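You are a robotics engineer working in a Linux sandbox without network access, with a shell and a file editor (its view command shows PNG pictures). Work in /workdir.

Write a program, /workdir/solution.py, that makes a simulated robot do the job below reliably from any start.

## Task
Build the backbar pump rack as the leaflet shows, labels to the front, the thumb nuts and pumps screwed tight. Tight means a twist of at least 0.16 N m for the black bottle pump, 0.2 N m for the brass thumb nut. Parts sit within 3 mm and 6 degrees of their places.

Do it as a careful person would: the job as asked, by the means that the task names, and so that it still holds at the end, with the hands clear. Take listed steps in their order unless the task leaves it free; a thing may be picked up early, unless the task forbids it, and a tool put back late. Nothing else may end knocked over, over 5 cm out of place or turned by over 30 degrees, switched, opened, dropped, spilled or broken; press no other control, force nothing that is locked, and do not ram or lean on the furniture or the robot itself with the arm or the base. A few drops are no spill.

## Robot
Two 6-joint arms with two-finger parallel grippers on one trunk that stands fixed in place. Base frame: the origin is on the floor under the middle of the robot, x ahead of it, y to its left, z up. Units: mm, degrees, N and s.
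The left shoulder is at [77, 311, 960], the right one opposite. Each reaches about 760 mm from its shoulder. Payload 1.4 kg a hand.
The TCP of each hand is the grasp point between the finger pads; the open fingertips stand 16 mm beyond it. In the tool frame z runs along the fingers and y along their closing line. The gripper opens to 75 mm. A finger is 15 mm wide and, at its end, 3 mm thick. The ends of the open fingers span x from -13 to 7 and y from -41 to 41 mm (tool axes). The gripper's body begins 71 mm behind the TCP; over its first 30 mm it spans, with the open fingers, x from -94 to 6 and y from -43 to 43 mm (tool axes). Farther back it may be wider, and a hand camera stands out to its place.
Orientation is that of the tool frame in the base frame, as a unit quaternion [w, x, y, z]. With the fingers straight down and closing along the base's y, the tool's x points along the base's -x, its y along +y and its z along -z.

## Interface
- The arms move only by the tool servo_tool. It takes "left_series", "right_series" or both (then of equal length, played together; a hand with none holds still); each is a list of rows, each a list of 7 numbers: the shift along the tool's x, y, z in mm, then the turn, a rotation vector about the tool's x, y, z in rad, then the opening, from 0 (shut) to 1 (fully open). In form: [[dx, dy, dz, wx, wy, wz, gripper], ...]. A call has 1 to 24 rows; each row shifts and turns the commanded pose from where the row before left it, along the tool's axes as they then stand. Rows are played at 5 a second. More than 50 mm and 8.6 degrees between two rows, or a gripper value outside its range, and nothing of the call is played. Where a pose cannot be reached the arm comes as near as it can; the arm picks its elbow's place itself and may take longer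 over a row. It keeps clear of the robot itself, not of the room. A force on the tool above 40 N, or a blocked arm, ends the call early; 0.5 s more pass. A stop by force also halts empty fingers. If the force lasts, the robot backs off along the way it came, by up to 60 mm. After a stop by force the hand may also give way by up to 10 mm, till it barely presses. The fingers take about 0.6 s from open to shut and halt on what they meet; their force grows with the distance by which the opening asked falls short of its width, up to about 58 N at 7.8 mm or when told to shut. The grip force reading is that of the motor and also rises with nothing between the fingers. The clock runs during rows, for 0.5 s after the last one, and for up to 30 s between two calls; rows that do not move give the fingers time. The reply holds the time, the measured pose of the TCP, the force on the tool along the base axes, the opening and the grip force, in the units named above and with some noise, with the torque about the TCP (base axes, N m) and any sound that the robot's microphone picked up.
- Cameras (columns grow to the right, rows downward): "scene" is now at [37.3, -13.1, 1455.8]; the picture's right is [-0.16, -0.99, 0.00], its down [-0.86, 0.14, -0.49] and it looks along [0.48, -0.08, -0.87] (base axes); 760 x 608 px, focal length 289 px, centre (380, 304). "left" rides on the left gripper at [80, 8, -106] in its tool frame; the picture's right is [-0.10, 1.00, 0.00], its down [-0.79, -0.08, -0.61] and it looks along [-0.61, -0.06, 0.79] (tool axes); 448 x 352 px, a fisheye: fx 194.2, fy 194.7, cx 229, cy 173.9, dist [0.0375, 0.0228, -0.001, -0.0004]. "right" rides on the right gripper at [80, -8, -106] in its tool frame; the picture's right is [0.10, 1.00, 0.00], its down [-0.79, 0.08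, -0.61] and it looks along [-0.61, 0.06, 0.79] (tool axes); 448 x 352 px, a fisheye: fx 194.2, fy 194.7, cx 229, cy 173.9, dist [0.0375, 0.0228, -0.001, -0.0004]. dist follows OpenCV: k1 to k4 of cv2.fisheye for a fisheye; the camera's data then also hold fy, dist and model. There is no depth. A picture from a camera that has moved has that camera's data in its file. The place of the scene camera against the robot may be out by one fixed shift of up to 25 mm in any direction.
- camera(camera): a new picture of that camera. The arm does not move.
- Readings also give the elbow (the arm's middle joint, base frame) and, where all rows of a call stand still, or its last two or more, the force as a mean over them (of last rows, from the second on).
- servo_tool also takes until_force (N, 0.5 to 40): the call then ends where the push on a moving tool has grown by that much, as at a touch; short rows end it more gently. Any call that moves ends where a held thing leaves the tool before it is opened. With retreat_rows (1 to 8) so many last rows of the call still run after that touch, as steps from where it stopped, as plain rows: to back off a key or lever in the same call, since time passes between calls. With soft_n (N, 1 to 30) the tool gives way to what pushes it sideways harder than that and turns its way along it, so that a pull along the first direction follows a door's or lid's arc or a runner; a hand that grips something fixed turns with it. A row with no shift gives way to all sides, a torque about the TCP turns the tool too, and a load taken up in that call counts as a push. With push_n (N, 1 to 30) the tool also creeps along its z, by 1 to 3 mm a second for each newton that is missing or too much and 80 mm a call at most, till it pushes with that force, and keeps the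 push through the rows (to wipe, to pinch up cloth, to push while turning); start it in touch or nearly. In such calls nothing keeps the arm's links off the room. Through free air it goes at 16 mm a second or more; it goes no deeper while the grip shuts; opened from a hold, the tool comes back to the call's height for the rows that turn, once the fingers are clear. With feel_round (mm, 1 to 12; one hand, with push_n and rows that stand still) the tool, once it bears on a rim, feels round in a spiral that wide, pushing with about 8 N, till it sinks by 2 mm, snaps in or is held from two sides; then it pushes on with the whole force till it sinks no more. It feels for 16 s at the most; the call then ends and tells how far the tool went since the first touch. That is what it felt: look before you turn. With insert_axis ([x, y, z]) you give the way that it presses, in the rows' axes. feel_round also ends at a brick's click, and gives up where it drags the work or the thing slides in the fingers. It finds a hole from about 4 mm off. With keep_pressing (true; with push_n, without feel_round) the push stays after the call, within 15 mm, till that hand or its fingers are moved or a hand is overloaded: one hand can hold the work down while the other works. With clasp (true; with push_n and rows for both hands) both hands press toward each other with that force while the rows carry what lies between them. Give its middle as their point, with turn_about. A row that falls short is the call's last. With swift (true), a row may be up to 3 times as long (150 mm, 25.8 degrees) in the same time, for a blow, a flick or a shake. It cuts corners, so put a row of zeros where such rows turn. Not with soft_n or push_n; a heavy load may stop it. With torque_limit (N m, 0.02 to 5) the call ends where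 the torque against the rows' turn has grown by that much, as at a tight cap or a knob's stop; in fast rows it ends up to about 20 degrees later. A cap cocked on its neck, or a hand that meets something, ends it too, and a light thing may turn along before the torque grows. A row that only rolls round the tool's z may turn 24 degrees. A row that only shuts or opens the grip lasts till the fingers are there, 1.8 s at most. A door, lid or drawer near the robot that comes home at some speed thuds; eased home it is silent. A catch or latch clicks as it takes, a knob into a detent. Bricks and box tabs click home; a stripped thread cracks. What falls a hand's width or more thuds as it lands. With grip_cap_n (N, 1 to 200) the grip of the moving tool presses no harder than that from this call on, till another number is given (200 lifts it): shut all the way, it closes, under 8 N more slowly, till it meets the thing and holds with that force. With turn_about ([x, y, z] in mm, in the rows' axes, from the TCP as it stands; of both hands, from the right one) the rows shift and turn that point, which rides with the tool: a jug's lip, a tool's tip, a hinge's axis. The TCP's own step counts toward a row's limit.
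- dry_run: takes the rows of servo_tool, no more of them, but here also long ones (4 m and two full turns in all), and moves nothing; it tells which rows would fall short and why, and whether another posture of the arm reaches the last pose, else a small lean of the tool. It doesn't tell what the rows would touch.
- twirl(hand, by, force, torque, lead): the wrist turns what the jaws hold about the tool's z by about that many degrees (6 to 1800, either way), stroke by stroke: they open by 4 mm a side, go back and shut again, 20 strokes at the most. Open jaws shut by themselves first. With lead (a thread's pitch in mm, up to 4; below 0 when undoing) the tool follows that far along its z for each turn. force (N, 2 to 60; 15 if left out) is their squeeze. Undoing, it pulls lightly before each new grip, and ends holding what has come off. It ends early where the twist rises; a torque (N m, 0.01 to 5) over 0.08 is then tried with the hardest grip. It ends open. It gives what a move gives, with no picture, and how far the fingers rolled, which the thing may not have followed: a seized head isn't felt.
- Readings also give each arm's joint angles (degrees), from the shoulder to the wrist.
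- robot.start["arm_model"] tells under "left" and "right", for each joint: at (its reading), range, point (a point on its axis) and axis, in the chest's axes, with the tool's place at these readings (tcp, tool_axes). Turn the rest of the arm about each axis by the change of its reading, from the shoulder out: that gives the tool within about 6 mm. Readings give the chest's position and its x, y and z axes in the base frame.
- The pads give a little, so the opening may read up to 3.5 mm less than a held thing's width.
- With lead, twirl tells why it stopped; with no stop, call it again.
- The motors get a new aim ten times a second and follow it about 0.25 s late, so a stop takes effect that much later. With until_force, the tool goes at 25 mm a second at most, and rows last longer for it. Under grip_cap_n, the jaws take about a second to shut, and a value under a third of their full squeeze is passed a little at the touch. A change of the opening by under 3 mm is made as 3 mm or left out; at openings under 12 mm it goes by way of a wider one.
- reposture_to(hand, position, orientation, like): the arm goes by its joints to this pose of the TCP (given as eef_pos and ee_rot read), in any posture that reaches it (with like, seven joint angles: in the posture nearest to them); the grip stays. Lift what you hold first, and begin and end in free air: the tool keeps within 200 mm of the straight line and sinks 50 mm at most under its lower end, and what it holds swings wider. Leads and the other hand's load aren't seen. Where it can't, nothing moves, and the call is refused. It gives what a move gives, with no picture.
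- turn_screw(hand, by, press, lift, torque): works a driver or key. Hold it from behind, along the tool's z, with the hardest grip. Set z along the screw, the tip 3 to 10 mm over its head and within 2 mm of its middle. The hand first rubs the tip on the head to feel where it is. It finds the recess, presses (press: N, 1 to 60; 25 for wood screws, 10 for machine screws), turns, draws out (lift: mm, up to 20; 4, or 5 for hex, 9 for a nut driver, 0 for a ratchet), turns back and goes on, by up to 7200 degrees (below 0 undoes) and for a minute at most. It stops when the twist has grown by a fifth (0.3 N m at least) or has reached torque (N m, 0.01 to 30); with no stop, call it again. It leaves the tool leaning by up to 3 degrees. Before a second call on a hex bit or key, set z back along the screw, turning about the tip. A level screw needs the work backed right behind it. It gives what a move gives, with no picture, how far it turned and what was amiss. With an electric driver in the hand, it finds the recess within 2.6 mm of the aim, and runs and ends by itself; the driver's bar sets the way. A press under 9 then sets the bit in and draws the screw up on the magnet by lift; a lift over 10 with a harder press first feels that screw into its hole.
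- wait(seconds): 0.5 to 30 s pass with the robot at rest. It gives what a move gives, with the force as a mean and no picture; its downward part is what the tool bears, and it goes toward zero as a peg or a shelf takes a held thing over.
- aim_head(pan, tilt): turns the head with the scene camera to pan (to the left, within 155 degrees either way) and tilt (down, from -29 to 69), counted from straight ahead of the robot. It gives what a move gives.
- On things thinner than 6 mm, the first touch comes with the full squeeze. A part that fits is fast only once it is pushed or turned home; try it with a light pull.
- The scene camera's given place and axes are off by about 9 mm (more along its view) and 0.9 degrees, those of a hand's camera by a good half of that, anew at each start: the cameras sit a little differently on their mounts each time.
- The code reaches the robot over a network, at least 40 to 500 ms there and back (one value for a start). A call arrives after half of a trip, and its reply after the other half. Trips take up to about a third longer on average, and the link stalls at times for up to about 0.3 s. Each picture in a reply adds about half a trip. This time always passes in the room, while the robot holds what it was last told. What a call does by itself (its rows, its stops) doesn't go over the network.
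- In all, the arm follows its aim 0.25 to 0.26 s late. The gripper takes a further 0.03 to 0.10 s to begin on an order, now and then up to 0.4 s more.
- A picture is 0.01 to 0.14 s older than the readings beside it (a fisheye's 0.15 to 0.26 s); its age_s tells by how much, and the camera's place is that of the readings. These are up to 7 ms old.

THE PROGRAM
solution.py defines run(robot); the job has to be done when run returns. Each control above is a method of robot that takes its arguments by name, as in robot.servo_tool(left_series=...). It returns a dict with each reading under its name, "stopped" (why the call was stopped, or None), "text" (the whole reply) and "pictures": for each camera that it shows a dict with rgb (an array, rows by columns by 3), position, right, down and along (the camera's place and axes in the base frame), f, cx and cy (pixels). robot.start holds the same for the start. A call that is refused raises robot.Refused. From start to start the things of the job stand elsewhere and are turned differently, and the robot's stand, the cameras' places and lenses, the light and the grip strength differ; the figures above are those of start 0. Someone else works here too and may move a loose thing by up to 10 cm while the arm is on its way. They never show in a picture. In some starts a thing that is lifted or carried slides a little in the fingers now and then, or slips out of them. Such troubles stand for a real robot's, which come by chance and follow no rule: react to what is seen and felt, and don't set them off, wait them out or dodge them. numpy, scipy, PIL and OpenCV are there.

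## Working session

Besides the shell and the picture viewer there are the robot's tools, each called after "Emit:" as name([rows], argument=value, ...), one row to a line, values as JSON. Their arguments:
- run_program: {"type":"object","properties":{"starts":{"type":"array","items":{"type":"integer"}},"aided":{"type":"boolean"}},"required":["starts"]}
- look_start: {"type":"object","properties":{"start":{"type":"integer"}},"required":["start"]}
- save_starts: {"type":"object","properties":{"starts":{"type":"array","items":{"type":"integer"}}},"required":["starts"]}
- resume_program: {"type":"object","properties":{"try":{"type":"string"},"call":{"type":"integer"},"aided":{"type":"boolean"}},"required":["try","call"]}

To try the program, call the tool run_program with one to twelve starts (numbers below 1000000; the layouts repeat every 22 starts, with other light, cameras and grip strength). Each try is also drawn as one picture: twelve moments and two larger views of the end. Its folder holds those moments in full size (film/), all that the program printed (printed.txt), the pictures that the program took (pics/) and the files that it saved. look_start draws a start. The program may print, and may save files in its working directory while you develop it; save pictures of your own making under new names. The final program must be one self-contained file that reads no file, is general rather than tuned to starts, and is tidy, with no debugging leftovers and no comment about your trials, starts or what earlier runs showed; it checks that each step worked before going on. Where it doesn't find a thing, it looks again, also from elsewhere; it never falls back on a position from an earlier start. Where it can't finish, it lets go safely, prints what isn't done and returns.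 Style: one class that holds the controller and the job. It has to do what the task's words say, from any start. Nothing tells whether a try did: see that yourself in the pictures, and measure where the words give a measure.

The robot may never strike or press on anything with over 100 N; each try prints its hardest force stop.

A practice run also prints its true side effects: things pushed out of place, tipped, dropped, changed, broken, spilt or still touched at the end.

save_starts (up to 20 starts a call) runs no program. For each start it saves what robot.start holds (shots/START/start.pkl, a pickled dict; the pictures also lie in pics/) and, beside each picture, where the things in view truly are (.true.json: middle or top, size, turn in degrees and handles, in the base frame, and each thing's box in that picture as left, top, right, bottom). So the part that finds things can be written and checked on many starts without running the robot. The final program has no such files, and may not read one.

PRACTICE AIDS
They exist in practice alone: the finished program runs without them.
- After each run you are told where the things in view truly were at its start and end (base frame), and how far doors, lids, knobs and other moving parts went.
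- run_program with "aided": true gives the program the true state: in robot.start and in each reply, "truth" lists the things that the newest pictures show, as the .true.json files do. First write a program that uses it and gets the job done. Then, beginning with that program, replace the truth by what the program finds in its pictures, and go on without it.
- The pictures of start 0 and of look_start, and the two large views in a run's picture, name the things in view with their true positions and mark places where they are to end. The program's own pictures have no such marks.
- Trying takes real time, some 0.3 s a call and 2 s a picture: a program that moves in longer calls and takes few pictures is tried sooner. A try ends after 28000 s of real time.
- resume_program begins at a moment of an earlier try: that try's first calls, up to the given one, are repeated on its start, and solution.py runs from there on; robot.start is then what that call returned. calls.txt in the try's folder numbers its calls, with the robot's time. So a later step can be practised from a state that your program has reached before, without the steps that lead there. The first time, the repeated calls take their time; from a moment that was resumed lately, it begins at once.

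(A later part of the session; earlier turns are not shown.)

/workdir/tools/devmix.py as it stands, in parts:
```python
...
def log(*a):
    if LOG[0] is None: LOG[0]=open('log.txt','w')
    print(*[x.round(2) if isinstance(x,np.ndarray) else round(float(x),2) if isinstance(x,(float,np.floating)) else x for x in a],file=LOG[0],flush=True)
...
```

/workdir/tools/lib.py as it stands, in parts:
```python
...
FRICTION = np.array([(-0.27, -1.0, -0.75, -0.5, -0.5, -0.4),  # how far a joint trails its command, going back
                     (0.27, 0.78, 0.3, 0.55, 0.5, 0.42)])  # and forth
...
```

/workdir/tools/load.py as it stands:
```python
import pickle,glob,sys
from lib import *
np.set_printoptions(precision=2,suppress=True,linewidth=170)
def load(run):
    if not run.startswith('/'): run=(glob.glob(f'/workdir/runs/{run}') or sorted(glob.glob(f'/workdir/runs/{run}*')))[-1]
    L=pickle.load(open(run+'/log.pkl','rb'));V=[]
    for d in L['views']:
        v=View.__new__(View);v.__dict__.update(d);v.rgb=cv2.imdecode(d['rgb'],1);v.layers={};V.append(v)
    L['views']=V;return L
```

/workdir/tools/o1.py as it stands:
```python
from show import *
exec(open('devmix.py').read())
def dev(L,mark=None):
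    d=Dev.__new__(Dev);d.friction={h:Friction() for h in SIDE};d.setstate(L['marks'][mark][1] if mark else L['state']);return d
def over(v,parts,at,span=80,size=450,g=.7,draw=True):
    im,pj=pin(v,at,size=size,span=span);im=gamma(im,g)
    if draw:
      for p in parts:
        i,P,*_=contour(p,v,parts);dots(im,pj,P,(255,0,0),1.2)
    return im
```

```bash
cd /workdir; for s in 22 23 27 29 32 34 35 37 39 40 41; do echo "== $s"; awk '/=== STEP/{st=$3; n=0} /ERR/{n++; if(n==2){match($0,/\[[^]]*\]/); printf "%s:%s ", st, substr($0,RSTART,RLENGTH)}} END{print ""}' runs/036_start$s/log.txt | tr -s ' '; done
```

```text
== 22
0:[ 1.1 -0.5 -0.4] 1:[-1.2 0.1 -0.5] 2:[ 0.1 0.6 -0.9] 3:[ 0.2 0.4 -0.5] 4:[ 1.5 1.1 -0.9] 5:[ 1.9 2. -0.7] 6:[1.3 1.2 0.5] 7:[-0.5 1.3 -0.2] 8:[-4.2 -0.5 -2.8] 9:[ 0.1 -1.6 2. ] 10:[ 1.7 -0.4 1.1] 11:[ 2.1 0.8 -0.6] 12:[-0.6 -0.5 -0.3] 13:[ 3.3 0.1 -0.4] 
== 23
0:[ 0.8 0.4 -0.4] 1:[1. 0.2 0.3] 2:[ 0.9 -0.7 -0.7] 3:[ 0.5 0.2 -0.8] 4:[0.5 0.7 0.3] 5:[ 0.1 0.2 -0.5] 6:[1.3 0.5 0.2] 7:[ 1.2 -0.3 0.3] 8:[-0.8 0.4 1.6] 9:[ 0.7 0.9 -0.3] 10:[1.4 0.5 1.2] 11:[ 4.3 0.5 -0.8] 12:[ 2.2 -0. -0.7] 13:[ 2.9 -0.1 -0.6] 
== 27
0:[ 0.1 1. -1. ] 1:[-0.4 0.7 -0.7] 2:[ 0.3 -0.1 -0.2] 3:[ 0. 1. -0.6] 4:[ 1.7 -0.4 0.8] 5:[-0.2 2.1 -0.3] 6:[0.1 0.2 0.5] 7:[ 0.5 -1. 0.3] 8:[ 0.7 -1.2 -0.2] 9:[ 0.8 1.4 -0.7] 10:[1.8 0.1 1.2] 11:[ 2.1 -3.7 -0.6] 12:[ 2. -0.7 -0.4] 13:[ 2.2 -0.9 -1. ] 
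== 29
0:[ 1.7 -0.8 -0.8] 1:[-0.6 0.2 -0.5] 2:[-0.2 0.5 -1. ] 3:[ 1.9 0.7 -0.4] 4:[ 2.1 0.7 -0. ] 5:[ 2. 1.7 -0.2] 6:[ 2.7 -0.1 0.6] 7:[-1.2 -1.5 -0.1] 8:[-1.8 0.1 0.2] 9:[ 0.2 -0.2 -0.2] 10:[-0.2 -0.2 1.5] 11:[ 1.4 -0.3 -0.6] 12:[ 1.9 -1.2 -0.4] 13:[ 1.7 -0.1 -0.4] 
== 32
1:[ 1.8 -1. -1.4] 2:[0.6 1.1 0.2] 3:[ 0.7 1.2 -0.7] 4:[1.2 1.5 1.5] 5:[ 4.6 1.7 -2. ] 6:[ 0.9 0.9 -0.7] 7:[ 1.7 -1.3 0.6] 
== 34
0:[ 1.5 -0.4 -1.1] 1:[ 1.6 -0.6 -1. ] 2:[ 1.5 0.2 -0.3] 3:[ 0.3 1.8 -1.1] 4:[0.6 1. 0.1] 5:[ 0.8 -0.6 -0.4] 6:[1.2 0.2 0.4] 7:[ 0.2 -0.3 0.6] 8:[-1.6 -0.7 1. ] 9:[1.1 0.7 0.4] 10:[ 1.6 -0.3 1.5] 11:[ 3. 1.1 -0.5] 12:[1.7 0.2 0.2] 13:[ 2.1 0.4 -1. ] 
== 35
0:[ 1.2 -1.6 -1.4] 1:[-1.5 0.1 -1.5] 2:[-3.1 4.2 -1.3] 3:[-0.4 2. -0.7] 4:[0.3 0.8 1.8] 6:[ 0.6 -0.6 0.6] 7:[ 1. -0.3 -0. ] 8:[-0.6 -0.7 -0.7] 9:[1.6 4.9 1.8] 10:[2.9 0.7 0.8] 
== 37
0:[ 0.5 0.3 -1. ] 1:[ 1. 0. -0.2] 2:[-0.7 1.8 0.9] 3:[-0.1 0.7 0.3] 4:[1.3 0.3 0.8] 5:[ 0.6 2.3 -0.3] 6:[-1.6 -0.5 0.6] 7:[-1.2 -1.2 0.7] 8:[0.3 0.1 0.3] 9:[-0.5 -0.6 1.1] 10:[1.6 0.8 1. ] 11:[ 1.4 -2.1 -0.6] 12:[ 2.6 -0.1 -1.2] 13:[ 1.3 -2.3 -0.5] 
== 39
0:[-1.4 1.5 0.8] 1:[ 1.6 -0.1 -0.4] 2:[1.1 0.8 0.8] 3:[ 0.3 -0. -0.8] 4:[1.1 1.8 1.9] 5:[0.8 1.7 0.1] 6:[0.8 0.2 0.5] 7:[ 1.3 -0.8 0.7] 8:[ 1.7 -0.2 -0.5] 9:[ 0.1 0.8 -0.1] 10:[0.6 1.1 0.7] 11:[0.6 0.3 0.7] 12:[0.3 0.6 0.4] 13:[0.9 0.6 0. ] 
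== 40
0:[ 1.3 1.1 -1.4] 1:[ 1.1 -1.1 1.1] 2:[ 0.6 -0. 0.1] 3:[ 1.8 -0.2 -0.1] 4:[ 0.3 -1.6 1. ] 5:[ 2. 2.1 -0.3] 6:[3. 1.5 0.8] 7:[0.3 0.6 0. ] 8:[-0.2 -0.6 0.6] 9:[1.4 3.8 1.9] 10:[1.6 0.4 0.9] 11:[ 2.7 -0.3 0.1] 12:[ 2.2 -0.4 -0. ] 13:[ 2.6 0.4 -0.2] 
== 41
1:[ 0.2 -0.5 -0.3] 2:[-0.5 0.5 0.8] 3:[1.2 0.1 0.6] 4:[1.5 0.3 0.8] 5:[0.3 1.4 0.2] 6:[3.6 0.6 0.2] 7:[ 1.3 -0.6 0.2] 9:[0.4 0.5 1.8] 10:[1.4 1. 1.3] 11:[ 2.1 -0.4 0.2] 12:[ 1.7 -0.4 0.7] 13:[ 2.9 -0.4 -0. ] 
```

```bash
cd /workdir; sed -n 290,600p runs/036_start34/log.txt | grep -E "plan|ERR|touched|twisted|pulled|entered|TROUBLE|closed" | cut -c1-150 | head -90
```

```text
277 599 plan nut 2 right [ 6.6   8.21 70.43 70.43] -59.99 35.0 25.5
290 628 closed 23.8 46.6
   ERR nut 2 [ 1.2 -0.5  0.3] tilt 1 0.5 az 62 rack [473.0, 66.0, 801.0] -90.0
   ERR nut 2 [ 0.8 -0.6 -0.4] tilt 1 0.7 az 63 rack [473.0, 66.0, 801.0] -90.0
301 647 touched 0 [-1.1  0. ] 0.38 [-0.95  0.85 -0.43] [-0.12  1.46 -0.33 -0.   -0.28  0.37]
   ERR nut 2 [ 1.3 -0.6 -0.2] tilt 1 0.9 az 63 rack [473.0, 66.0, 801.0] -90.0
312 667 touched 1 [-1.1  0. ] 1.41 [-0.31  1.52 -0.31] [-0.11  1.41 -0.3  -0.15 -0.2   0.43]
   ERR nut 2 [ 1.2 -0.   0.4] tilt 3 3.1 az 67 rack [473.0, 66.0, 801.0] -90.0
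321 682 touched 2 [-2.4  0. ] 0.67 [-2.65  0.4  -0.  ] [-0.13  1.4  -0.29 -0.22 -0.23  0.21]
   ERR nut 2 [ 0.9 -0.7  0.1] tilt 3 2.9 az 67 rack [473.0, 66.0, 801.0] -90.0
326 690 touched 3 [0.2 0. ] 0.38 [ 1.04 -0.66 -0.78] [-0.12  1.23 -0.28  0.15 -0.27  0.39]
   ERR nut 2 [ 0.6 -0.5  0.6] tilt 4 3.5 az 65 rack [473.0, 66.0, 801.0] -90.0
332 700 touched 4 [-1.1  1. ] 0.52 [-1.09  2.28  0.34] [-0.22  1.5  -0.45 -0.13 -0.31  0.11]
   ERR nut 2 [ 1.4 -0.4 -0.1] tilt 3 2.7 az 61 rack [473.0, 66.0, 801.0] -90.0
339 713 touched 5 [-1.1 -1. ] 0.46 [-1.12 -0.8   0.31] [-0.19  1.52 -0.55  0.08 -0.2   0.29]
   ERR nut 2 [ 1.2 -0.1  0.4] tilt 3 2.8 az 61 rack [473.0, 66.0, 801.0] -90.0
348 728 touched 6 [-1.1  0. ] 0.73 [-1.36  0.75 -0.42] [-0.13  1.38 -0.39 -0.2  -0.22  0.24]
   ERR nut 2 [ 1.  -0.2  0.5] tilt 5 4.5 az 62 rack [473.0, 66.0, 801.0] -90.0
357 744 touched 7 [-2.4  0. ] 0.72 [-2.02  0.05  0.16] [-0.17  1.4  -0.36 -0.1  -0.31  0.22]
   ERR nut 2 [ 1.2  0.5 -0.2] tilt 5 5.1 az 63 rack [473.0, 66.0, 801.0] -90.0
362 752 touched 8 [0.2 0. ] 0.67 [-0.2   0.44 -1.63] [-0.18  1.26 -0.47  0.06 -0.31  0.3 ]
363 755 twisted [ 1.02 -0.69 -0.12]
364 756 pulled 7.77 [-0.4, 0.7, -0.8]
   ERR nut 2 [ 0.5  0.1 -0. ] tilt 6 5.5 az 63 rack [473.0, 66.0, 801.0] -90.0
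373 773 touched 9 [-1.1  1. ] 0.82 [-0.86  1.76 -0.27] [-0.24  1.46 -0.54  0.02 -0.4   0.15]
   ERR nut 2 [ 1.  -0.7  0.3] tilt 5 4.7 az 62 rack [473.0, 66.0, 801.0] -90.0
380 785 touched 10 [-1.1 -1. ] 0.7 [-1.01 -0.89 -0.03] [-0.11  1.46 -0.48  0.02 -0.32  0.31]
   ERR nut 2 [ 1.2 -0.4  0.7] tilt 5 4.9 az 62 rack [473.0, 66.0, 801.0] -90.0
386 795 touched 11 [-2.4 -1. ] 0.68 [-2.34 -0.4  -0.44] [-0.28  1.46 -0.58  0.15 -0.39  0.25]
   ERR nut 2 [0.9 0.2 0.4] tilt 5 4.6 az 61 rack [473.0, 66.0, 801.0] -90.0
390 801 touched 12 [-2.4  1. ] 0.68 [-2.75  1.3  -0.43] [-0.06  1.39 -0.32 -0.14 -0.21  0.27]
   ERR nut 2 [1.1 0.4 0.3] tilt 5 4.4 az 61 rack [473.0, 66.0, 801.0] -90.0
400 820 touched 13 [0.2 1. ] 0.74 [ 0.17  1.4  -0.57] [-0.15  1.46 -0.54  0.22 -0.27  0.26]
   ERR nut 2 [1.2 0.2 0. ] tilt 6 5.6 az 64 rack [473.0, 66.0, 801.0] -90.0
406 830 touched 14 [ 0.2 -1. ] 0.73 [ 0.22 -0.54 -1.18] [-0.25  1.36 -0.49  0.01 -0.35  0.26]
   ERR nut 2 [ 0.6 -0.4  1. ] tilt 5 3.9 az 61 rack [473.0, 66.0, 801.0] -90.0
417 850 touched 15 [-3.7  0. ] 0.65 [-3.53  0.15 -0.15] [-0.27  1.58 -0.68  0.18 -0.32  0.33]
   ERR nut 2 [ 0.8 -0.5  0.7] tilt 5 4.1 az 64 rack [473.0, 66.0, 801.0] -90.0
429 872 touched 16 [1.5 0. ] 1.1 [ 1.2   1.12 -1.06] [-0.21  1.46 -0.64  0.05 -0.22  0.3 ]
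   ERR nut 2 [ 0.6  0.4 -0.1] tilt 6 5.0 az 65 rack [473.0, 66.0, 801.0] -90.0
435 881 touched 17 [-3.7  1. ] 0.66 [-3.32  0.69  0.4 ] [-0.25  1.55 -0.51  0.21 -0.31  0.34]
   ERR nut 2 [0.8 0.1 0.9] tilt 7 5.7 az 66 rack [473.0, 66.0, 801.0] -90.0
446 901 touched 18 [-3.7 -1. ] 0.83 [-3.3  -0.41 -0.17] [-0.38  1.46 -0.52  0.13 -0.32  0.29]
   ERR nut 2 [ 0.3 -0.3  0.8] tilt 7 5.6 az 66 rack [473.0, 66.0, 801.0] -90.0
452 912 touched 19 [ 1.5 -1. ] 0.65 [ 0.69 -0.32 -1.56] [-0.09  1.5  -0.79  0.27 -0.3   0.34]
   ERR nut 2 [0.6 0.1 1. ] tilt 6 4.8 az 66 rack [473.0, 66.0, 801.0] -90.0
456 918 touched 20 [1.5 1. ] 0.55 [ 0.45  1.69 -0.49] [-0.37  1.69 -0.91  0.33 -0.24  0.18]
   ERR nut 2 [1.  0.1 0.6] tilt 7 5.6 az 67 rack [473.0, 66.0, 801.0] -90.0
463 930 touched 21 [-1.1 -2. ] 0.71 [-1.34 -1.66  0.25] [-0.26  1.58 -0.61  0.17 -0.08  0.27]
   ERR nut 2 [1.1 0.  0.8] tilt 5 4.5 az 65 rack [473.0, 66.0, 801.0] -90.0
467 936 touched 22 [-1.1  2. ] 0.57 [-1.83  2.5  -0.25] [-0.26  1.55 -0.63  0.15 -0.26  0.31]
   ERR nut 2 [ 0.3 -0.3  0.5] tilt 5 4.3 az 64 rack [473.0, 66.0, 801.0] -90.0
474 948 touched 23 [-2.4 -2. ] 0.61 [-2.93 -1.9  -0.13] [-0.18  1.55 -0.64  0.19 -0.08  0.36]
   ERR nut 2 [ 1.3 -0.   0.8] tilt 5 3.8 az 65 rack [473.0, 66.0, 801.0] -90.0
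479 956 touched 24 [-2.4  2. ] 0.51 [-2.89  2.35 -0.86] [-0.17  1.54 -0.74  0.39 -0.09  0.38]
480 957 TROUBLE the nut 2 doesn't go in
   ERR nut 2 [ 1.  -0.5  0.2] tilt 1 0.3 az 62 rack [473.0, 66.0, 801.0] -90.0
   ERR nut 2 [1.  0.1 0.2] tilt 2 0.9 az 64 rack [473.0, 66.0, 801.0] -90.0
487 966 touched 0 [-1.1  0. ] 0.4 [-1.16 -0.21 -0.54] [-0.28  1.83 -0.83  0.4  -0.22  0.23]
   ERR nut 2 [0.3 0.2 0.2] tilt 2 0.8 az 64 rack [473.0, 66.0, 801.0] -90.0
490 970 touched 1 [-1.1  0. ] 0.31 [ 0.35 -0.37 -3.47] [-0.26  1.35 -0.81  0.81  0.01  0.23]
491 973 twisted [ 0.36 -0.3  -1.39]
492 974 pulled 1.81 [0.5, -1.8, -7.5]
492 974 entered 1 [ 0.66 -0.41 -3.05]
```

```bash
cd /workdir; sed -n 165,450p runs/036_start39/log.txt | grep -E "plan|ERR|touched|twisted|pulled|entered|TROUBLE|closed" | cut -c1-130 | (head -24; echo ...; tail -8); cd tools; python3 - <<'E'
from load import *
for s in (35,):
    L=pickle.load(open(f'/workdir/runs/036_start{s}/log.pkl','rb'))
    rs={c[0]:c for c in L['calls'] if c[1]=='reposture_to' or c[3].get('stopped')}
    last={}
    ev=sorted([(d[0],'d',d) for d in L['drives']]+[(n,'r',c) for n,c in rs.items()],key=lambda e:e[0])
    for n,k,d in ev:
        if n>800: break
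        if k=='r': print(n,d[1],d[2].get('hand'),(d[3].get('stopped') or '')[:40]);continue
        h=d[1]
        if h=='left' and n-last.get(h,-99)>14:
            last[h]=n;print('   ',n,h,(d[7].mean(0)-FRICTION.mean(0)),np.ptp(d[7],axis=0))
E
```

```text
162 341 plan nut 1 right [ 4.85  8.57 30.38 34.92] -0.0 50.0 25.5
176 375 closed 24.5 45.4
   ERR nut 1 [1.5 1.4 1.3] tilt 3 3.5 az 60 rack [524.0, -35.0, 801.0] -90.0
   ERR nut 1 [1.1 1.8 1.9] tilt 6 0.4 az 62 rack [524.0, -35.0, 801.0] -90.0
187 395 touched 0 [-1.1  0. ] 0.33 [-0.93  1.19 -1.12] [-0.    0.92 -0.13 -0.24 -0.07  0.11]
   ERR nut 1 [1.  2.3 1.2] tilt 6 0.6 az 61 rack [524.0, -35.0, 801.0] -90.0
195 408 touched 1 [-1.1  0. ] 0.23 [-1.7   0.29 -1.7 ] [-0.02  0.72 -0.09 -0.27 -0.15  0.05]
   ERR nut 1 [1.2 2.4 1.7] tilt 7 1.3 az 63 rack [524.0, -35.0, 801.0] -90.0
200 416 touched 2 [-2.4  0. ] 0.21 [-3.28  0.55 -1.38] [-0.04  0.79 -0.15 -0.35 -0.16  0.05]
   ERR nut 1 [1.  2.5 2.2] tilt 7 1.0 az 61 rack [524.0, -35.0, 801.0] -90.0
206 425 touched 3 [0.2 0. ] 0.2 [-0.89  0.14 -0.76] [-0.03  0.79 -0.13 -0.35 -0.14  0.12]
   ERR nut 1 [1.8 2.  1.5] tilt 7 0.5 az 61 rack [524.0, -35.0, 801.0] -90.0
211 433 touched 4 [-1.1  1. ] 0.16 [-1.51  0.64 -1.47] [-0.06  0.69 -0.12 -0.33 -0.16  0.17]
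   ERR nut 1 [1.5 1.4 1.3] tilt 7 0.7 az 60 rack [524.0, -35.0, 801.0] -90.0
217 443 touched 5 [-1.1 -1. ] 0.31 [-1.37 -0.86 -1.05] [-0.    0.78 -0.19 -0.25 -0.08  0.18]
   ERR nut 1 [1.  1.7 2. ] tilt 7 0.6 az 61 rack [524.0, -35.0, 801.0] -90.0
222 450 touched 6 [-1.1  0. ] 0.2 [-1.54  0.31 -1.64] [-0.04  0.65 -0.1  -0.32 -0.11  0.14]
   ERR nut 1 [1.4 1.4 2.2] tilt 7 0.6 az 59 rack [524.0, -35.0, 801.0] -90.0
229 462 touched 7 [-2.4  0. ] 0.21 [-3.36  0.37 -0.75] [-0.09  0.78 -0.16 -0.37 -0.15  0.14]
   ERR nut 1 [1.7 1.3 1.4] tilt 7 1.0 az 59 rack [524.0, -35.0, 801.0] -90.0
235 472 touched 8 [0.2 0. ] 0.19 [-0.74  0.37 -1.44] [-0.05  0.69 -0.09 -0.3  -0.1   0.14]
   ERR nut 1 [1.  1.3 1.5] tilt 7 1.0 az 58 rack [524.0, -35.0, 801.0] -90.0
241 482 touched 9 [-1.1  1. ] 0.4 [-1.36  1.04 -0.71] [-0.07  0.73 -0.14 -0.28 -0.12  0.12]
   ERR nut 1 [1.5 1.8 2. ] tilt 7 0.8 az 57 rack [524.0, -35.0, 801.0] -90.0
...
    1 left [0. 0. 0. 0. 0. 0.] [0.54 1.78 1.05 1.05 1.   0.82]
2 reposture_to left 
4 reposture_to right 
    16 left [ 0.02 -0.17  0.22  0.    0.03  0.05] [0.65 1.51 0.84 0.99 0.88 0.81]
    44 left [-0.06 -0.08  0.11  0.01 -0.05 -0.05] [0.64 1.48 0.85 0.98 0.98 0.76]
    61 left [-0.06  0.26 -0.23  0.18 -0.01  0.06] [0.59 1.87 1.29 1.01 0.94 0.55]
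    77 left [-0.07  0.14 -0.3  -0.08 -0.07 -0.04] [0.59 1.87 1.23 1.05 0.99 0.65]
    92 left [-0.05  0.23 -0.25  0.12 -0.06 -0.12] [0.61 1.96 0.96 0.82 1.06 0.65]
    107 left [-0.06 -0.06 -0.06 -0.15 -0.04 -0.06] [0.62 1.91 1.14 1.02 1.04 0.59]
    122 left [-0.05 -0.06 -0.16  0.22 -0.1  -0.05] [0.5  1.77 0.98 1.14 1.06 0.86]
    137 left [-0.05  0.01 -0.02 -0.15 -0.18 -0.  ] [0.53 1.62 1.08 1.01 1.14 0.82]
    192 left [-0.07  0.01 -0.08 -0.09 -0.13 -0.06] [0.55 1.62 1.03 1.07 1.09 0.74]
    207 left [-0.04 -0.12  0.03  0.   -0.06  0.05] [0.59 1.87 1.15 0.83 1.04 0.81]
    223 left [-0.03 -0.01 -0.03  0.15 -0.05  0.11] [0.62 2.01 1.32 0.9  1.11 0.84]
    239 left [-0.05  0.15 -0.17  0.37 -0.05  0.07] [0.6  2.17 0.94 0.59 1.11 0.8 ]
    254 left [-0.08  0.18 -0.29  0.4  -0.11 -0.03] [0.58 2.2  0.67 0.64 1.05 0.71]
    270 left [-0.09  0.22 -0.34  0.45 -0.14  0.01] [0.56 2.24 0.71 0.75 1.02 0.75]
284 servo_tool None stopped in row 17 (left hand): the torqu
285 reposture_to left 
    286 left [-0.09  0.17 -0.11  0.33 -0.11 -0.  ] [0.57 2.19 0.83 0.75 1.05 0.74]
295 servo_tool None stopped in row 8 (left hand): the torque
296 reposture_to left 
301 servo_tool None stopped in row 4 (left hand): the torque
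302 reposture_to left 
    303 left [-0.04  0.02  0.12  0.07 -0.05 -0.08] [0.61 1.99 0.91 0.85 0.98 0.66]
324 servo_tool None stopped in row 11 (right hand): the held
325 reposture_to right 
    326 left [ 0.01  0.13 -0.06  0.24  0.04  0.03] [0.6  1.88 0.73 0.89 1.03 0.64]
    342 left [ 0.37 -0.37 -0.28  0.38  0.2   0.28] [0.81 1.55 0.95 0.98 1.11 0.69]
    382 left [ 0.41 -0.46 -0.38  0.47  0.17  0.16] [0.77 1.55 0.88 0.95 0.9  0.58]
    398 left [ 0.48 -0.47 -0.47  0.43  0.2   0.4 ] [0.75 1.57 0.8  0.97 0.96 0.57]
    447 left [ 0.44 -0.44 -0.38  0.37  0.12  0.27] [0.73 1.47 0.73 0.9  0.79 0.47]
    463 left [ 0.34 -0.52 -0.28  0.42 -0.08  0.19] [0.86 1.61 0.84 0.85 1.   0.55]
    478 left [ 0.48 -0.43 -0.57  0.6   0.22  0.49] [0.78 1.62 0.98 1.04 0.93 0.62]
    508 left [ 0.42 -0.49 -0.46  0.54  0.04  0.31] [0.81 1.57 1.   1.08 0.88 0.65]
    523 left [ 0.46 -0.48 -0.54  0.6   0.06  0.42] [0.83 1.64 1.08 1.05 1.1  0.64]
    556 left [ 0.48 -0.42 -0.49  0.58  0.06  0.25] [0.67 1.42 0.94 1.03 0.85 0.57]
    573 left [ 0.5  -0.37 -0.49  0.53  0.21  0.32] [0.74 1.67 1.06 1.2  0.95 0.66]
    605 left [ 0.47 -0.46 -0.37  0.37  0.11  0.17] [0.68 1.57 1.01 1.05 0.8  0.58]
    620 left [ 0.44 -0.38 -0.55  0.57  0.15  0.36] [0.86 1.74 1.02 1.   1.01 0.78]
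    655 left [ 0.42 -0.46 -0.5   0.59  0.06  0.23] [0.77 1.72 0.95 1.04 0.86 0.58]
    674 left [ 0.44 -0.46 -0.59  0.6   0.2   0.45] [0.86 1.67 1.07 1.05 0.97 0.71]
    709 left [ 0.4  -0.47 -0.48  0.5   0.11  0.3 ] [0.83 1.53 0.93 0.95 0.81 0.65]
    726 left [ 0.38 -0.52 -0.47  0.57  0.11  0.53] [0.85 1.62 0.91 1.1  1.05 0.8 ]
    757 left [ 0.39 -0.51 -0.37  0.52  0.05  0.39] [0.83 1.6  0.82 0.97 0.87 0.7 ]
    772 left [ 0.49 -0.6  -0.17  0.47  0.32  0.57] [0.75 1.78 0.66 1.12 1.06 0.76]
    787 left [ 0.4  -0.6  -0.17  0.58  0.1   0.37] [0.82 1.78 0.67 1.05 1.04 0.69]
```

```bash
cd /workdir; sed -n 165,215p runs/036_start39/log.txt | cut -c1-170; sed -n 410,440p runs/036_start39/log.txt | cut -c1-170
```

```text
=== STEP 4 ['nut 1', 'nut 2']
MARK step 4 call 162
162 341 plan nut 1 right [ 4.85  8.57 30.38 34.92] -0.0 50.0 25.5
   [call 164 stopped: None ["right hand out of reach, approached as far as the arm can: row 5 (row 5: the arm would meet the robot's body; short by 4.0 mm and 1.0 degrees
166 351 match nut 1 1 [0.9] 49.26 [-1.79 -1.43 -0.06  0.   -0.   -0.  ] [0.93 0.44 0.71]
166 351 match nut 1 1 [0.9] 49.29 [-0.08 -0.04  0.03  0.   -0.   -0.  ] [0.66 0.38 0.46]
168 356 match nut 1 1 [0.82] 45.32 [ 1.37  0.48  0.22  0.   -0.    0.  ] [0.35 0.56 0.46]
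168 356 match nut 1 2 [0.85] 93.41 [-0.33 -0.19 -0.09  0.   -0.    0.  ] [0.42 0.44 0.39]
170 362 match nut 1 1 [0.8] 43.75 [ 0.77 -0.16  0.08 -0.    0.   -0.  ] [0.23 0.42 0.48]
170 362 match nut 1 3 [0.83] 136.94 [-0.42  0.13 -0.09  0.   -0.    0.  ] [0.26 0.28 0.28]
173 369 match nut 1 1 [0.35] 19.39 [-1.84  0.09 -0.41 -0.   -0.   -0.  ] [1.42 0.29 0.32]
173 369 match nut 1 3 [0.65] 107.22 [ 1.96  0.01  0.48  0.    0.   -0.  ] [0.27 0.26 0.24]
173 369   settle 0 12.45 [ 6.22  4.07  0.    1.16 -2.01  0.14] [ 0.    2.23  0.   -3.81  0.    0.38]
174 372   settle 1 8.36 [ 0.42 -0.28  0.   -0.37 -0.33  0.36] [ 0.  0.  0. -0.  0. -0.]
174 372   settle 0 8.36 [-4.06 -3.14 -8.36 -1.17  0.98  0.34] [ 0.    1.49  0.    0.    0.   -0.47]
175 374   settle 1 0.33 [-0.   -0.17 -0.33  0.14 -0.2  -0.24] [ 0.  0.  0.  0.  0. -0.]
175 374 neared 0.29
176 375 closed 24.5 45.4
178 377 in hand nut 1 0.46 18.81 [ 0.   -0.03  1.31  0.   -2.56  0.  ] [0.4  0.34 0.24 0.58 1.57 1.5 ] 24.5
180 383 in hand nut 1 0.39 13.92 [ 0.   -0.05  1.22  0.02 -2.55 -0.  ] [0.4  0.34 0.29 0.58 1.68 1.5 ] 24.5
180 383 in hand nut 1 0.48 17.84 [ 0.3  -0.18  1.05  0.05 -6.03  0.  ] [1.88 0.47 0.29 1.44 1.77 2.99] 24.5
180 383 match rack 1 [0.68 0.45 0.46 0.   0.83] 104.4 [-1.15 -0.42 -0.23  0.02  0.01  0.26] [0.43 0.32 0.23]
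   ERR nut 1 [1.5 1.4 1.3] tilt 3 3.5 az 60 rack [524.0, -35.0, 801.0] -90.0
181 385   settle 0 2.84 [ 2.1   0.57  0.    0.58 -1.21 -0.2 ] [ 0.    0.    0.   -0.59  0.   -0.74]
182 387   settle 1 4.54 [-0.19 -0.11  0.    0.63 -0.2  -0.67] [0. 0. 0. 0. 0. 0.]
183 387 in hand nut 1 0.38 14.18 [-0.    0.03 -0.08  0.04  0.01  0.  ] [0.4  0.35 0.27 0.59 1.51 1.5 ] 24.5
183 387 in hand nut 1 0.4 14.72 [-0.17  0.06 -0.07  0.45 -0.04  0.01] [1.88 0.46 0.29 1.62 1.89 3.  ] 24.5
183 387 match rack 1 [0.72 0.33 0.36 0.   0.82] 119.69 [ 0.72 -0.83  0.82 -0.08  0.01  0.04] [0.41 0.23 0.14]
   ERR nut 1 [1.1 1.8 1.9] tilt 6 0.4 az 62 rack [524.0, -35.0, 801.0] -90.0
183 387   settle 0 3.82 [ 0.34 -0.81  0.    0.53 -0.09 -0.64] [0.   0.   0.   0.   0.54 0.97]
184 390   settle 1 2.02 [-0.15  0.69  0.    0.51 -0.58  0.58] [ 0.   -0.6   0.   -0.19  0.    0.74]
185 392   settle 2 10.97 [ 0.1  -0.28  0.    0.03 -0.96  0.9 ] [ 0.  0.  0.  0.  0. -0.]
187 395 touched 0 [-1.1  0. ] 0.33 [-0.93  1.19 -1.12] [-0.    0.92 -0.13 -0.24 -0.07  0.11]
190 400   settle 0 6.09 [ 1.6  -0.34  0.    0.12 -1.1   0.83] [ 0.    0.    0.   -0.21  0.   -1.31]
191 402   settle 1 6.63 [ 0.02 -0.    0.    0.61 -0.01  0.06] [0. 0. 0. 0. 0. 0.]
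192 402 in hand nut 1 0.44 16.15 [ 0.01 -0.05 -0.11  0.03  0.09 -0.  ] [0.4  0.34 0.25 0.58 1.49 1.5 ] 24.5
192 402 match rack 1 [0.8  0.37 0.45 0.   0.89] 131.39 [-0.33  0.88  0.14  0.    0.02  0.16] [0.41 0.23 0.15]
   ERR nut 1 [1.  2.3 1.2] tilt 6 0.6 az 61 rack [524.0, -35.0, 801.0] -90.0
192 402   settle 0 6.48 [-0.56  0.94  0.    0.54  0.06  0.23] [ 0.    0.    0.    0.   -0.55 -0.75]
193 404   settle 1 6.68 [ 0.16  0.15  0.    0.57  0.38 -0.61] [0. 0. 0. 0. 0. 0.]
195 408 touched 1 [-1.1  0. ] 0.23 [-1.7   0.29 -1.7 ] [-0.02  0.72 -0.09 -0.27 -0.15  0.05]
196 409   settle 0 11.89 [-0.41 -1.05  0.    0.55  0.32 -0.57] [ 0.  0.  0.  0.  0. -0.]
197 409 in hand nut 1 0.39 14.44 [ 0.01 -0.09 -0.17 -0.01  0.22 -0.01] [0.4  0.33 0.27 0.58 1.51 1.5 ] 24.5
197 409 in hand nut 1 0.4 15.48 [ 0.19 -0.16 -0.17  0.    0.29 -0.04] [1.88 0.42 0.3  1.49 1.88 3.  ] 24.5
197 409 match rack 1 [0.82 0.39 0.47 0.   0.83] 122.46 [-0.22  0.48 -0.23  0.04  0.02 -0.02] [0.41 0.23 0.16]
   ERR nut 1 [1.2 2.4 1.7] tilt 7 1.3 az 63 rack [524.0, -35.0, 801.0] -90.0
197 409   settle 0 12.01 [-0.49 -0.7   0.    0.45  0.36 -0.59] [ 0.    0.    0.    0.33  0.   -0.36]
198 412   settle 1 11.01 [ 0.17 -0.04  0.    0.68  0.32 -0.72] [0. 0. 0. 0. 0. 0.]
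200 416 touched 2 [-2.4  0. ] 0.21 [-3.28  0.55 -1.38] [-0.04  0.79 -0.15 -0.35 -0.16  0.05]
201 417   settle 0 7.1 [ 2.42  2.9   0.    0.81  0.09 -0.69] [ 0.    0.    0.   -1.42  0.    1.3 ]
202 419   settle 1 10.72 [ 0.4   0.45  0.   -0.12 -0.02 -0.05] [ 0.  0.  0. -0.  0.  0.]
   ERR nut 1 [1.2 0.5 2. ] tilt 7 1.4 az 60 rack [524.0, -35.0, 801.0] -90.0
342 653   settle 0 5.74 [ 0.06 -0.14  0.   -0.89  0.28  0.57] [0. 0. 0. 0. 0. 0.]
343 656 touched 24 [-2.4  2. ] 0.2 [-2.74  2.36 -1.36] [-0.09  1.12 -0.29 -0.33 -0.33  0.16]
344 657 TROUBLE the nut 1 doesn't go in
MARK trouble 5 0 call 344
347 660 in hand nut 1 0.42 15.92 [ 0.01 -0.01 -0.47  0.04 -0.61 -0.  ] [0.4  0.32 0.25 0.58 1.55 1.5 ] 24.2
347 660 in hand nut 1 0.43 16.32 [ 0.38 -0.01 -0.51  0.32 -1.42  0.01] [1.85 0.4  0.28 1.44 1.93 3.  ] 24.2
347 660 match rack 1 [0.73 0.51 0.77 0.   0.87] 116.21 [-0.56 -0.39 -0.24 -0.01 -0.   -0.01] [0.43 0.32 0.21]
   ERR nut 1 [0.2 0.5 2.3] tilt 6 0.6 az 60 rack [524.0, -35.0, 801.0] -90.0
348 662   settle 0 12.25 [ 1.25  0.05 -0.    0.69 -1.06 -0.05] [ 0.  0.  0. -0.  0. -0.]
349 662 in hand nut 1 0.41 15.6 [-0.   -0.07 -0.31  0.   -1.03  0.01] [0.4  0.33 0.26 0.58 1.54 1.5 ] 24.2
349 662 in hand nut 1 0.43 16.32 [-0.08 -0.15 -0.38 -0.09 -2.18  0.04] [1.87 0.41 0.27 1.5  1.91 3.  ] 24.2
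349 662 match rack 1 [0.82 0.45 0.59 0.   0.83] 135.59 [-0.03  0.65  0.04  0.06  0.02  0.01] [0.41 0.24 0.17]
   ERR nut 1 [1.3 0.4 1.5] tilt 5 0.6 az 60 rack [524.0, -35.0, 801.0] -90.0
349 662   settle 0 12.24 [ 1.3   0.6   0.    1.09 -1.27 -0.04] [ 0.    0.    0.   -0.44  0.   -0.23]
350 664   settle 1 13.51 [-0.01 -0.13  0.    0.94 -0.89 -0.11] [0. 0. 0. 0. 0. 0.]
351 667 touched 0 [-1.1  0. ] 0.2 [-1.48  0.27 -2.58] [-0.15  1.06 -0.37 -0.08 -0.3   0.13]
352 669 twisted [ 0.09  1.16 -2.53]
353 671 pulled 1.86 [7.4, 6.6, -6.5]
353 671 entered 0 [-2.27  0.51 -3.25]
356 675 sweep left [18.   13.02  2.44 16.  ] 37.5 40.0
361 690 match rack 1 [0.68 0.42 0.63 0.62 0.81 0.67] 457.18 [-0.93  3.06 -0.68 -0.08 -0.02  0.27] [0.2  0.14 0.13]
362 692   settle 0 0.66 [-0.33  0.29 -0.66  0.22  0.2  -0.06] [ 0.  0.  0.  0.  0. -0.]
363 694 stroke 0 0 [ 0.54 -2.06 -0.98] 2223.0 24.8 <565 88 865 y-94 t0> <523 -35 801 y-90 t0>
364 699 turned [-0.28  1.29 -1.63  1.44 -0.49 -0.68] [0.0, -0.1, 0.03] [-11.2, 0.1, -2.3] 24.8
364 699 stroke turned 127.38 False
365 703   settle 0 1.83 [-0.39  0.4  -1.83  0.02  0.37  0.08] [ 0.  0.  0.  0.  0. -0.]
366 704 stroke 1 0 [ 1.6  -1.17  1.85] 2095.62 24.2 <565 88 865 y139 t0> <523 -35 801 y-90 t0>
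367 710 turned [-0.27  1.25 -1.16  1.32 -0.34 -0.43] [0.03, -0.08, 0.05] [-10.0, 1.1, -1.3] 23.9
367 710 stroke turned 127.59 False
368 713   settle 0 -0.02 [-0.34  0.1   0.02  0.16  0.13 -0.04] [ 0.  0.  0.  0.  0. -0.]
```

```bash
cd /workdir; cat tools/dr.py; grep -l "left the tool" runs/*/log.txt | while read f; do echo "$f: $(grep -E "TROUBLE.*left the tool|slipped out" $f | cut -c1-90 | tr '\n' '|') steps: $(grep -c 'plan ' $f)"; done; ls runs | wc -l; for r in 027 028 029 030 031 032 033 034 035 036; do echo "$r: $(ls -d runs/${r}_* 2>/dev/null | sed 's/.*start//' | tr '\n' ' ') carries $(cat runs/${r}_*/log.txt 2>/dev/null | grep -c ' closed ')"; done
```

```text
from o1 import *
import glob,os
for f in sorted(glob.glob('/workdir/runs/03[1-9]_*/log.pkl')+glob.glob('/workdir/runs/027_*/log.pkl')):
    L=pickle.load(open(f,'rb'));C=L['calls'];last=None;nlift=0
    D={d[0]:d for d in L.get('drives',[])}
    for c in C:
        if c[1]!='servo_tool':continue
        h='left' if 'left_series' in c[2] else 'right';r=c[3]
        if 'grip_cap_n' in c[2] and 'torque_limit' not in c[2]: last=(r['time_s'],np.array(r[h+'_eef_pos']))
        if r['stopped'] and 'left the tool' in r['stopped'] and 'torque_limit' not in c[2]:
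            p=np.array(r[h+'_eef_pos']);print(f.split('/')[3],c[0],r['stopped'][:22],'of',len(c[2][h+'_series']),'dt %.1f'%(r['time_s']-last[0]),'moved',(p-last[1]).round(),'from',last[1].round())
runs/022_start1/log.txt:  steps: 1
runs/026_start1/log.txt:  steps: 0
runs/027_start1/log.txt:  steps: 6
runs/032_start1/log.txt:  steps: 4
runs/034_start1/log.txt:  steps: 10
runs/034_start10/log.txt:  steps: 9
runs/034_start12/log.txt:  steps: 8
runs/034_start16/log.txt:  steps: 8
runs/034_start21/log.txt:  steps: 7
runs/034_start7/log.txt:  steps: 11
runs/034_start9/log.txt: 562 1029 TROUBLE the right arm stopped in row 1 (right hand): the held thing left the tool| steps: 13
runs/036_start23/log.txt: 842 1638 TROUBLE the right arm stopped in row 5 (right hand): the held thing left the tool| steps: 15
runs/036_start32/log.txt: 59 136 TROUBLE the left arm stopped in row 7 (left hand): the held thing left the tool; th| steps: 17
runs/036_start35/log.txt: 325 614 TROUBLE the right arm stopped in row 11 (right hand): the held thing left the tool| steps: 19
runs/036_start41/log.txt: 59 122 TROUBLE the left arm stopped in row 17 (left hand): the held thing left the tool; t| steps: 22
84
027: 1 18 2 3 4 7  carries 29
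028: 0 1 2 3 4 5 6 7  carries 0
029: 1 2  carries 0
030: 1  carries 0
031: 1 2 5  carries 0
032: 0 1 2 3 5 7  carries 27
033: 13  carries 0
034: 0 1 10 12 13 16 18 2 21 4 7 9  carries 103
035: 18  carries 0
036: 22 23 25 27 29 32 34 35 37 39 40 41  carries 153
```

```bash
cd /workdir/tools; python3 dr.py; cd ..; grep -B12 "left the tool|" /dev/null; for s in 034_start9 036_start23 036_start32 036_start35 036_start41; do echo "== $s"; grep -B40 -m1 "TROUBLE.*left the tool" runs/$s/log.txt | grep -E "plan|closed|in hand" | tail -4 | cut -c1-150; done; grep -hE "has slid|not in the fingers" runs/03[2-6]*/log.txt | grep TROUBLE | cut -c1-90
```

```text
034_start9 561 stopped in row 1 (righ of 24 dt 3.1 moved [ 1. -0. 28.] from [ 380. -391.  763.]
036_start23 841 stopped in row 5 (righ of 24 dt 4.9 moved [  5.  58. 114.] from [ 509. -418.  765.]
036_start32 58 stopped in row 7 (left of 24 dt 5.7 moved [-45.   7. 169.] from [748. 210. 857.]
036_start35 324 stopped in row 11 (rig of 24 dt 4.7 moved [73. 82. 88.] from [ 392. -271.  756.]
036_start41 58 stopped in row 17 (lef of 23 dt 6.8 moved [ 135. -118.  216.] from [368. 330. 865.]
== 034_start9
501 864 plan nut 1 right [ 7.51  8.89 65.49 70.65] -52.51 30.0 25.5
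546 975 plan nut 1 right [ 7.59  8.89 66.73 70.91] -0.03 30.0 25.5
558 1025 closed 23.6 54.7
560 1026 in hand nut 1 0.7 34.43 [ 0.16 -0.47 -3.4  -0.04 -1.63 -0.01] [0.39 0.24 0.29 0.58 1.18 0.6 ] 15.2
== 036_start23
816 1596 in hand pan 0.69 30.51 [-0.59 -0.57  0.21 -0.24 -0.22 -0.73] [0.22 0.25 0.46 0.55 0.25 0.22] 2.0
823 1605 plan grate right [ 7.54 10.   56.4  58.05] -74.36 45.0 12.4
838 1632 closed 11.9 32.3
840 1634 in hand grate 0.63 42.05 [-0.13 -0.23  1.05 -0.19  0.03  0.06] [0.37 0.33 0.19 0.28 0.5  0.82] 11.9
== 036_start32
43 85 plan purple bottle left [ 2.42 10.   26.6  30.02] -27.39 65.0 23.0
55 129 closed 22.6 42.9
57 131 in hand purple bottle 0.69 63.24 [ 0.08 -0.18  1.25  0.15  0.39 -0.15] [0.35 0.25 0.22 0.21 0.43 0.39] 22.6
== 036_start35
305 578 plan nut 2 right [ 7.11  8.35 77.75 77.76] -45.02 40.0 25.5
321 609 closed 24.4 46.7
323 610 in hand nut 2 0.45 20.88 [ 0.01  0.05  1.01  0.05  0.13 -0.  ] [0.4  0.3  0.24 0.59 1.45 1.5 ] 24.4
== 036_start41
43 74 plan purple bottle left [ 8.89 10.   68.99 83.06] -47.57 35.0 23.0
55 115 closed 22.2 40.5
57 116 in hand purple bottle 0.61 74.34 [-0.04  0.09  1.66  0.47  1.11  0.5 ] [0.36 0.22 0.24 0.2  0.28 0.48] 22.2
1010 1974 TROUBLE the pump 3 is not in the fingers as it was
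1013 1981 TROUBLE the pump 3 is not in the fingers as it was
1016 1988 TROUBLE the pump 3 is not in the fingers as it was
1019 1994 TROUBLE the pump 3 is not in the fingers as it was
1022 2001 TROUBLE the pump 3 is not in the fingers as it was
1182 2507 TROUBLE the pan is not in the fingers as it was
1187 2521 TROUBLE the pan is not in the fingers as it was
1164 2329 TROUBLE the pan is not in the fingers as it was
1175 2347 TROUBLE the pan is not in the fingers as it was
1179 2350 TROUBLE the pan is not in the fingers as it was
1183 2353 TROUBLE the pan is not in the fingers as it was
1187 2357 TROUBLE the pan is not in the fingers as it was
120 216 TROUBLE the orange bottle is not in the fingers as it was
446 820 TROUBLE the nut 2 has slid in the fingers
1353 2394 TROUBLE the grate has slid in the fingers
```

```bash
cd /workdir/tools; cat m3.py; cat m2.py | head -20; python3 - <<'E'
from load import *
L=load('036_start41')
v=[v for v in L['views'] if v.call>100][0]
for t in v.truth: print(t)
E
grep -h -iE "pushed|moved|someone" ../runs/03[46]_*/printed.txt | head
```

```text
from o1 import *
import os
for f in sorted(glob.glob('/workdir/runs/03[46]_start*')):
    P=pickle.load(open(f+'/log.pkl','rb'));out=[]
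    for h in SIDE:
        V=[fat(v) for v in P['views'][:18] if v['hand']==h]
        im=np.median([v.rgb for v in V],axis=0);w=im[325:345,200:260].reshape(-1,3).mean(0)
        al=np.array([v.rgb[60:200,100:350] for v in V]).reshape(-1,3);hi=al[al.min(1)>np.percentile(al.min(1),97)].mean(0);m=al.mean(0)
        l=lambda c:'(%5.2f %5.2f %3d)'%(np.log((c[0]+6)/(c[1]+6)),np.log((c[2]+6)/(c[1]+6)),c[1])
        out.append('wrist '+l(w)+' hi '+l(hi)+' mean '+l(m))
    print(f[14:].ljust(12),*out)
from o1 import *
import os
for f in sorted(glob.glob('/workdir/runs/03[46]_start*')):
    P=pickle.load(open(f+'/log.pkl','rb'));out=[]
    for h in SIDE:
        V=[fat(v) for v in P['views'][:18] if v['hand']==h]
        m0=shift(80,8*SIDE[h],-106);r,dn,al=[-.1*SIDE[h],1,0],[-.79,-.08*SIDE[h],-.61],[-.61,-.06*SIDE[h],.79];u,_,w=np.linalg.svd(np.array([r,dn,al]).T)
        import json
        j=json.load(open(f+f'/pics/000_{h}.json')) if os.path.exists(f+f'/pics/000_{h}.json') else None
        m0[:3,:3]=V[0].mount[:3,:3]
        steady=copy.copy(V[0]);steady.rgb=np.percentile([v.rgb for v in V],60,axis=0).astype(np.uint8);steady.pose,steady.mount=m0,None
        fingers = Part("fingers", finger_outline(), np.eye(4))
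        a=fit([([steady], shift(*steady.pose[:3, 3]), [5, 4, 5, 0.4, 0.4, 0.4])], [fingers], [steady])[0][0];p1=steady.pose
        b=fit([([steady], shift(*steady.pose[:3, 3]), [2, 2, 2, 0.4, 0.4, 0.4])], [fingers], [steady])[0][0]
        out.append('%.2f %.2f %s %s'%(a,b,(p1[:3,3]-m0[:3,3]).round(1),(steady.pose[:3,3]-p1[:3,3]).round(1)))
    print(f[14:],*out)
{'name': 'purple backbar bottle', 'centre': [501.0, 293.0, 768.0], 'size': [48.0, 48.0, 123.0], 'yaw': 90.0, 'tilt': 94, 'foot_top_z': [738.0, 798.0]}
{'name': 'purple name tag', 'centre': [367.0, 119.0, 763.0], 'size': [50.0, 5.0, 36.0], 'yaw': -88.0, 'tilt': 0, 'foot_top_z': [745.0, 781.0]}
{'name': 'orange backbar bottle', 'centre': [572.0, 301.0, 801.0], 'size': [48.0, 48.0, 123.0], 'yaw': -118.0, 'tilt': 0, 'foot_top_z': [740.0, 863.0]}
{'name': 'orange name tag', 'centre': [369.0, 47.0, 763.0], 'size': [50.0, 5.0, 36.0], 'yaw': -88.0, 'tilt': 0, 'foot_top_z': [745.0, 781.0]}
{'name': 'green backbar bottle', 'centre': [595.0, 465.0, 801.0], 'size': [48.0, 48.0, 123.0], 'yaw': -82.0, 'tilt': 0, 'foot_top_z': [740.0, 863.0]}
{'name': 'green name tag', 'centre': [364.0, 191.0, 763.0], 'size': [50.0, 5.0, 36.0], 'yaw': -88.0, 'tilt': 0, 'foot_top_z': [745.0, 781.0]}
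{'name': 'white keeper plate', 'centre': [511.0, -62.0, 756.0], 'size': [270.0, 40.0, 5.0], 'yaw': -1.0, 'tilt': 0, 'foot_top_z': [754.0, 759.0]}
{'name': 'black drip pan', 'centre': [544.0, -142.0, 748.0], 'size': [200.0, 49.0, 16.0], 'yaw': -9.0, 'tilt': 0, 'foot_top_z': [740.0, 756.0]}
{'name': 'steel drip grate', 'centre': [523.0, -239.0, 752.0], 'size': [188.0, 40.0, 25.0], 'yaw': 7.0, 'tilt': 0, 'foot_top_z': [740.0, 765.0]}
{'name': 'black bottle pump', 'centre': [429.0, 398.0, 816.0], 'size': [32.0, 44.0, 139.0], 'yaw': -90.0, 'tilt': 0, 'foot_top_z': [747.0, 886.0]}
{'name': 'black bottle pump', 'centre': [504.0, 398.0, 816.0], 'size': [32.0, 44.0, 139.0], 'yaw': -90.0, 'tilt': 0, 'foot_top_z': [747.0, 886.0]}
{'name': 'black bottle pump', 'centre': [579.0, 398.0, 816.0], 'size': [32.0, 44.0, 139.0], 'yaw': -90.0, 'tilt': 0, 'foot_top_z': [747.0, 886.0]}
{'name': 'brass thumb nut', 'centre': [384.0, -142.0, 746.0], 'size': [26.0, 25.0, 13.0], 'yaw': 130.0, 'tilt': 0, 'foot_top_z': [740.0, 753.0]}
{'name': 'brass thumb nut', 'centre': [382.0, -211.0, 746.0], 'size': [26.0, 25.0, 13.0], 'yaw': 167.0, 'tilt': 0, 'foot_top_z': [740.0, 753.0]}
{'name': 'wooden plate rest', 'centre': [511.0, -62.0, 747.0], 'size': [44.0, 212.0, 14.0], 'yaw': -91.0, 'tilt': 0, 'foot_top_z': [740.0, 754.0]}
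{'name': 'steel pump rack', 'centre': [524.0, 115.0, 801.0], 'size': [270.0, 150.0, 122.0], 'yaw': -90.0, 'tilt': 0, 'foot_top_z': [740.0, 862.0]}
```

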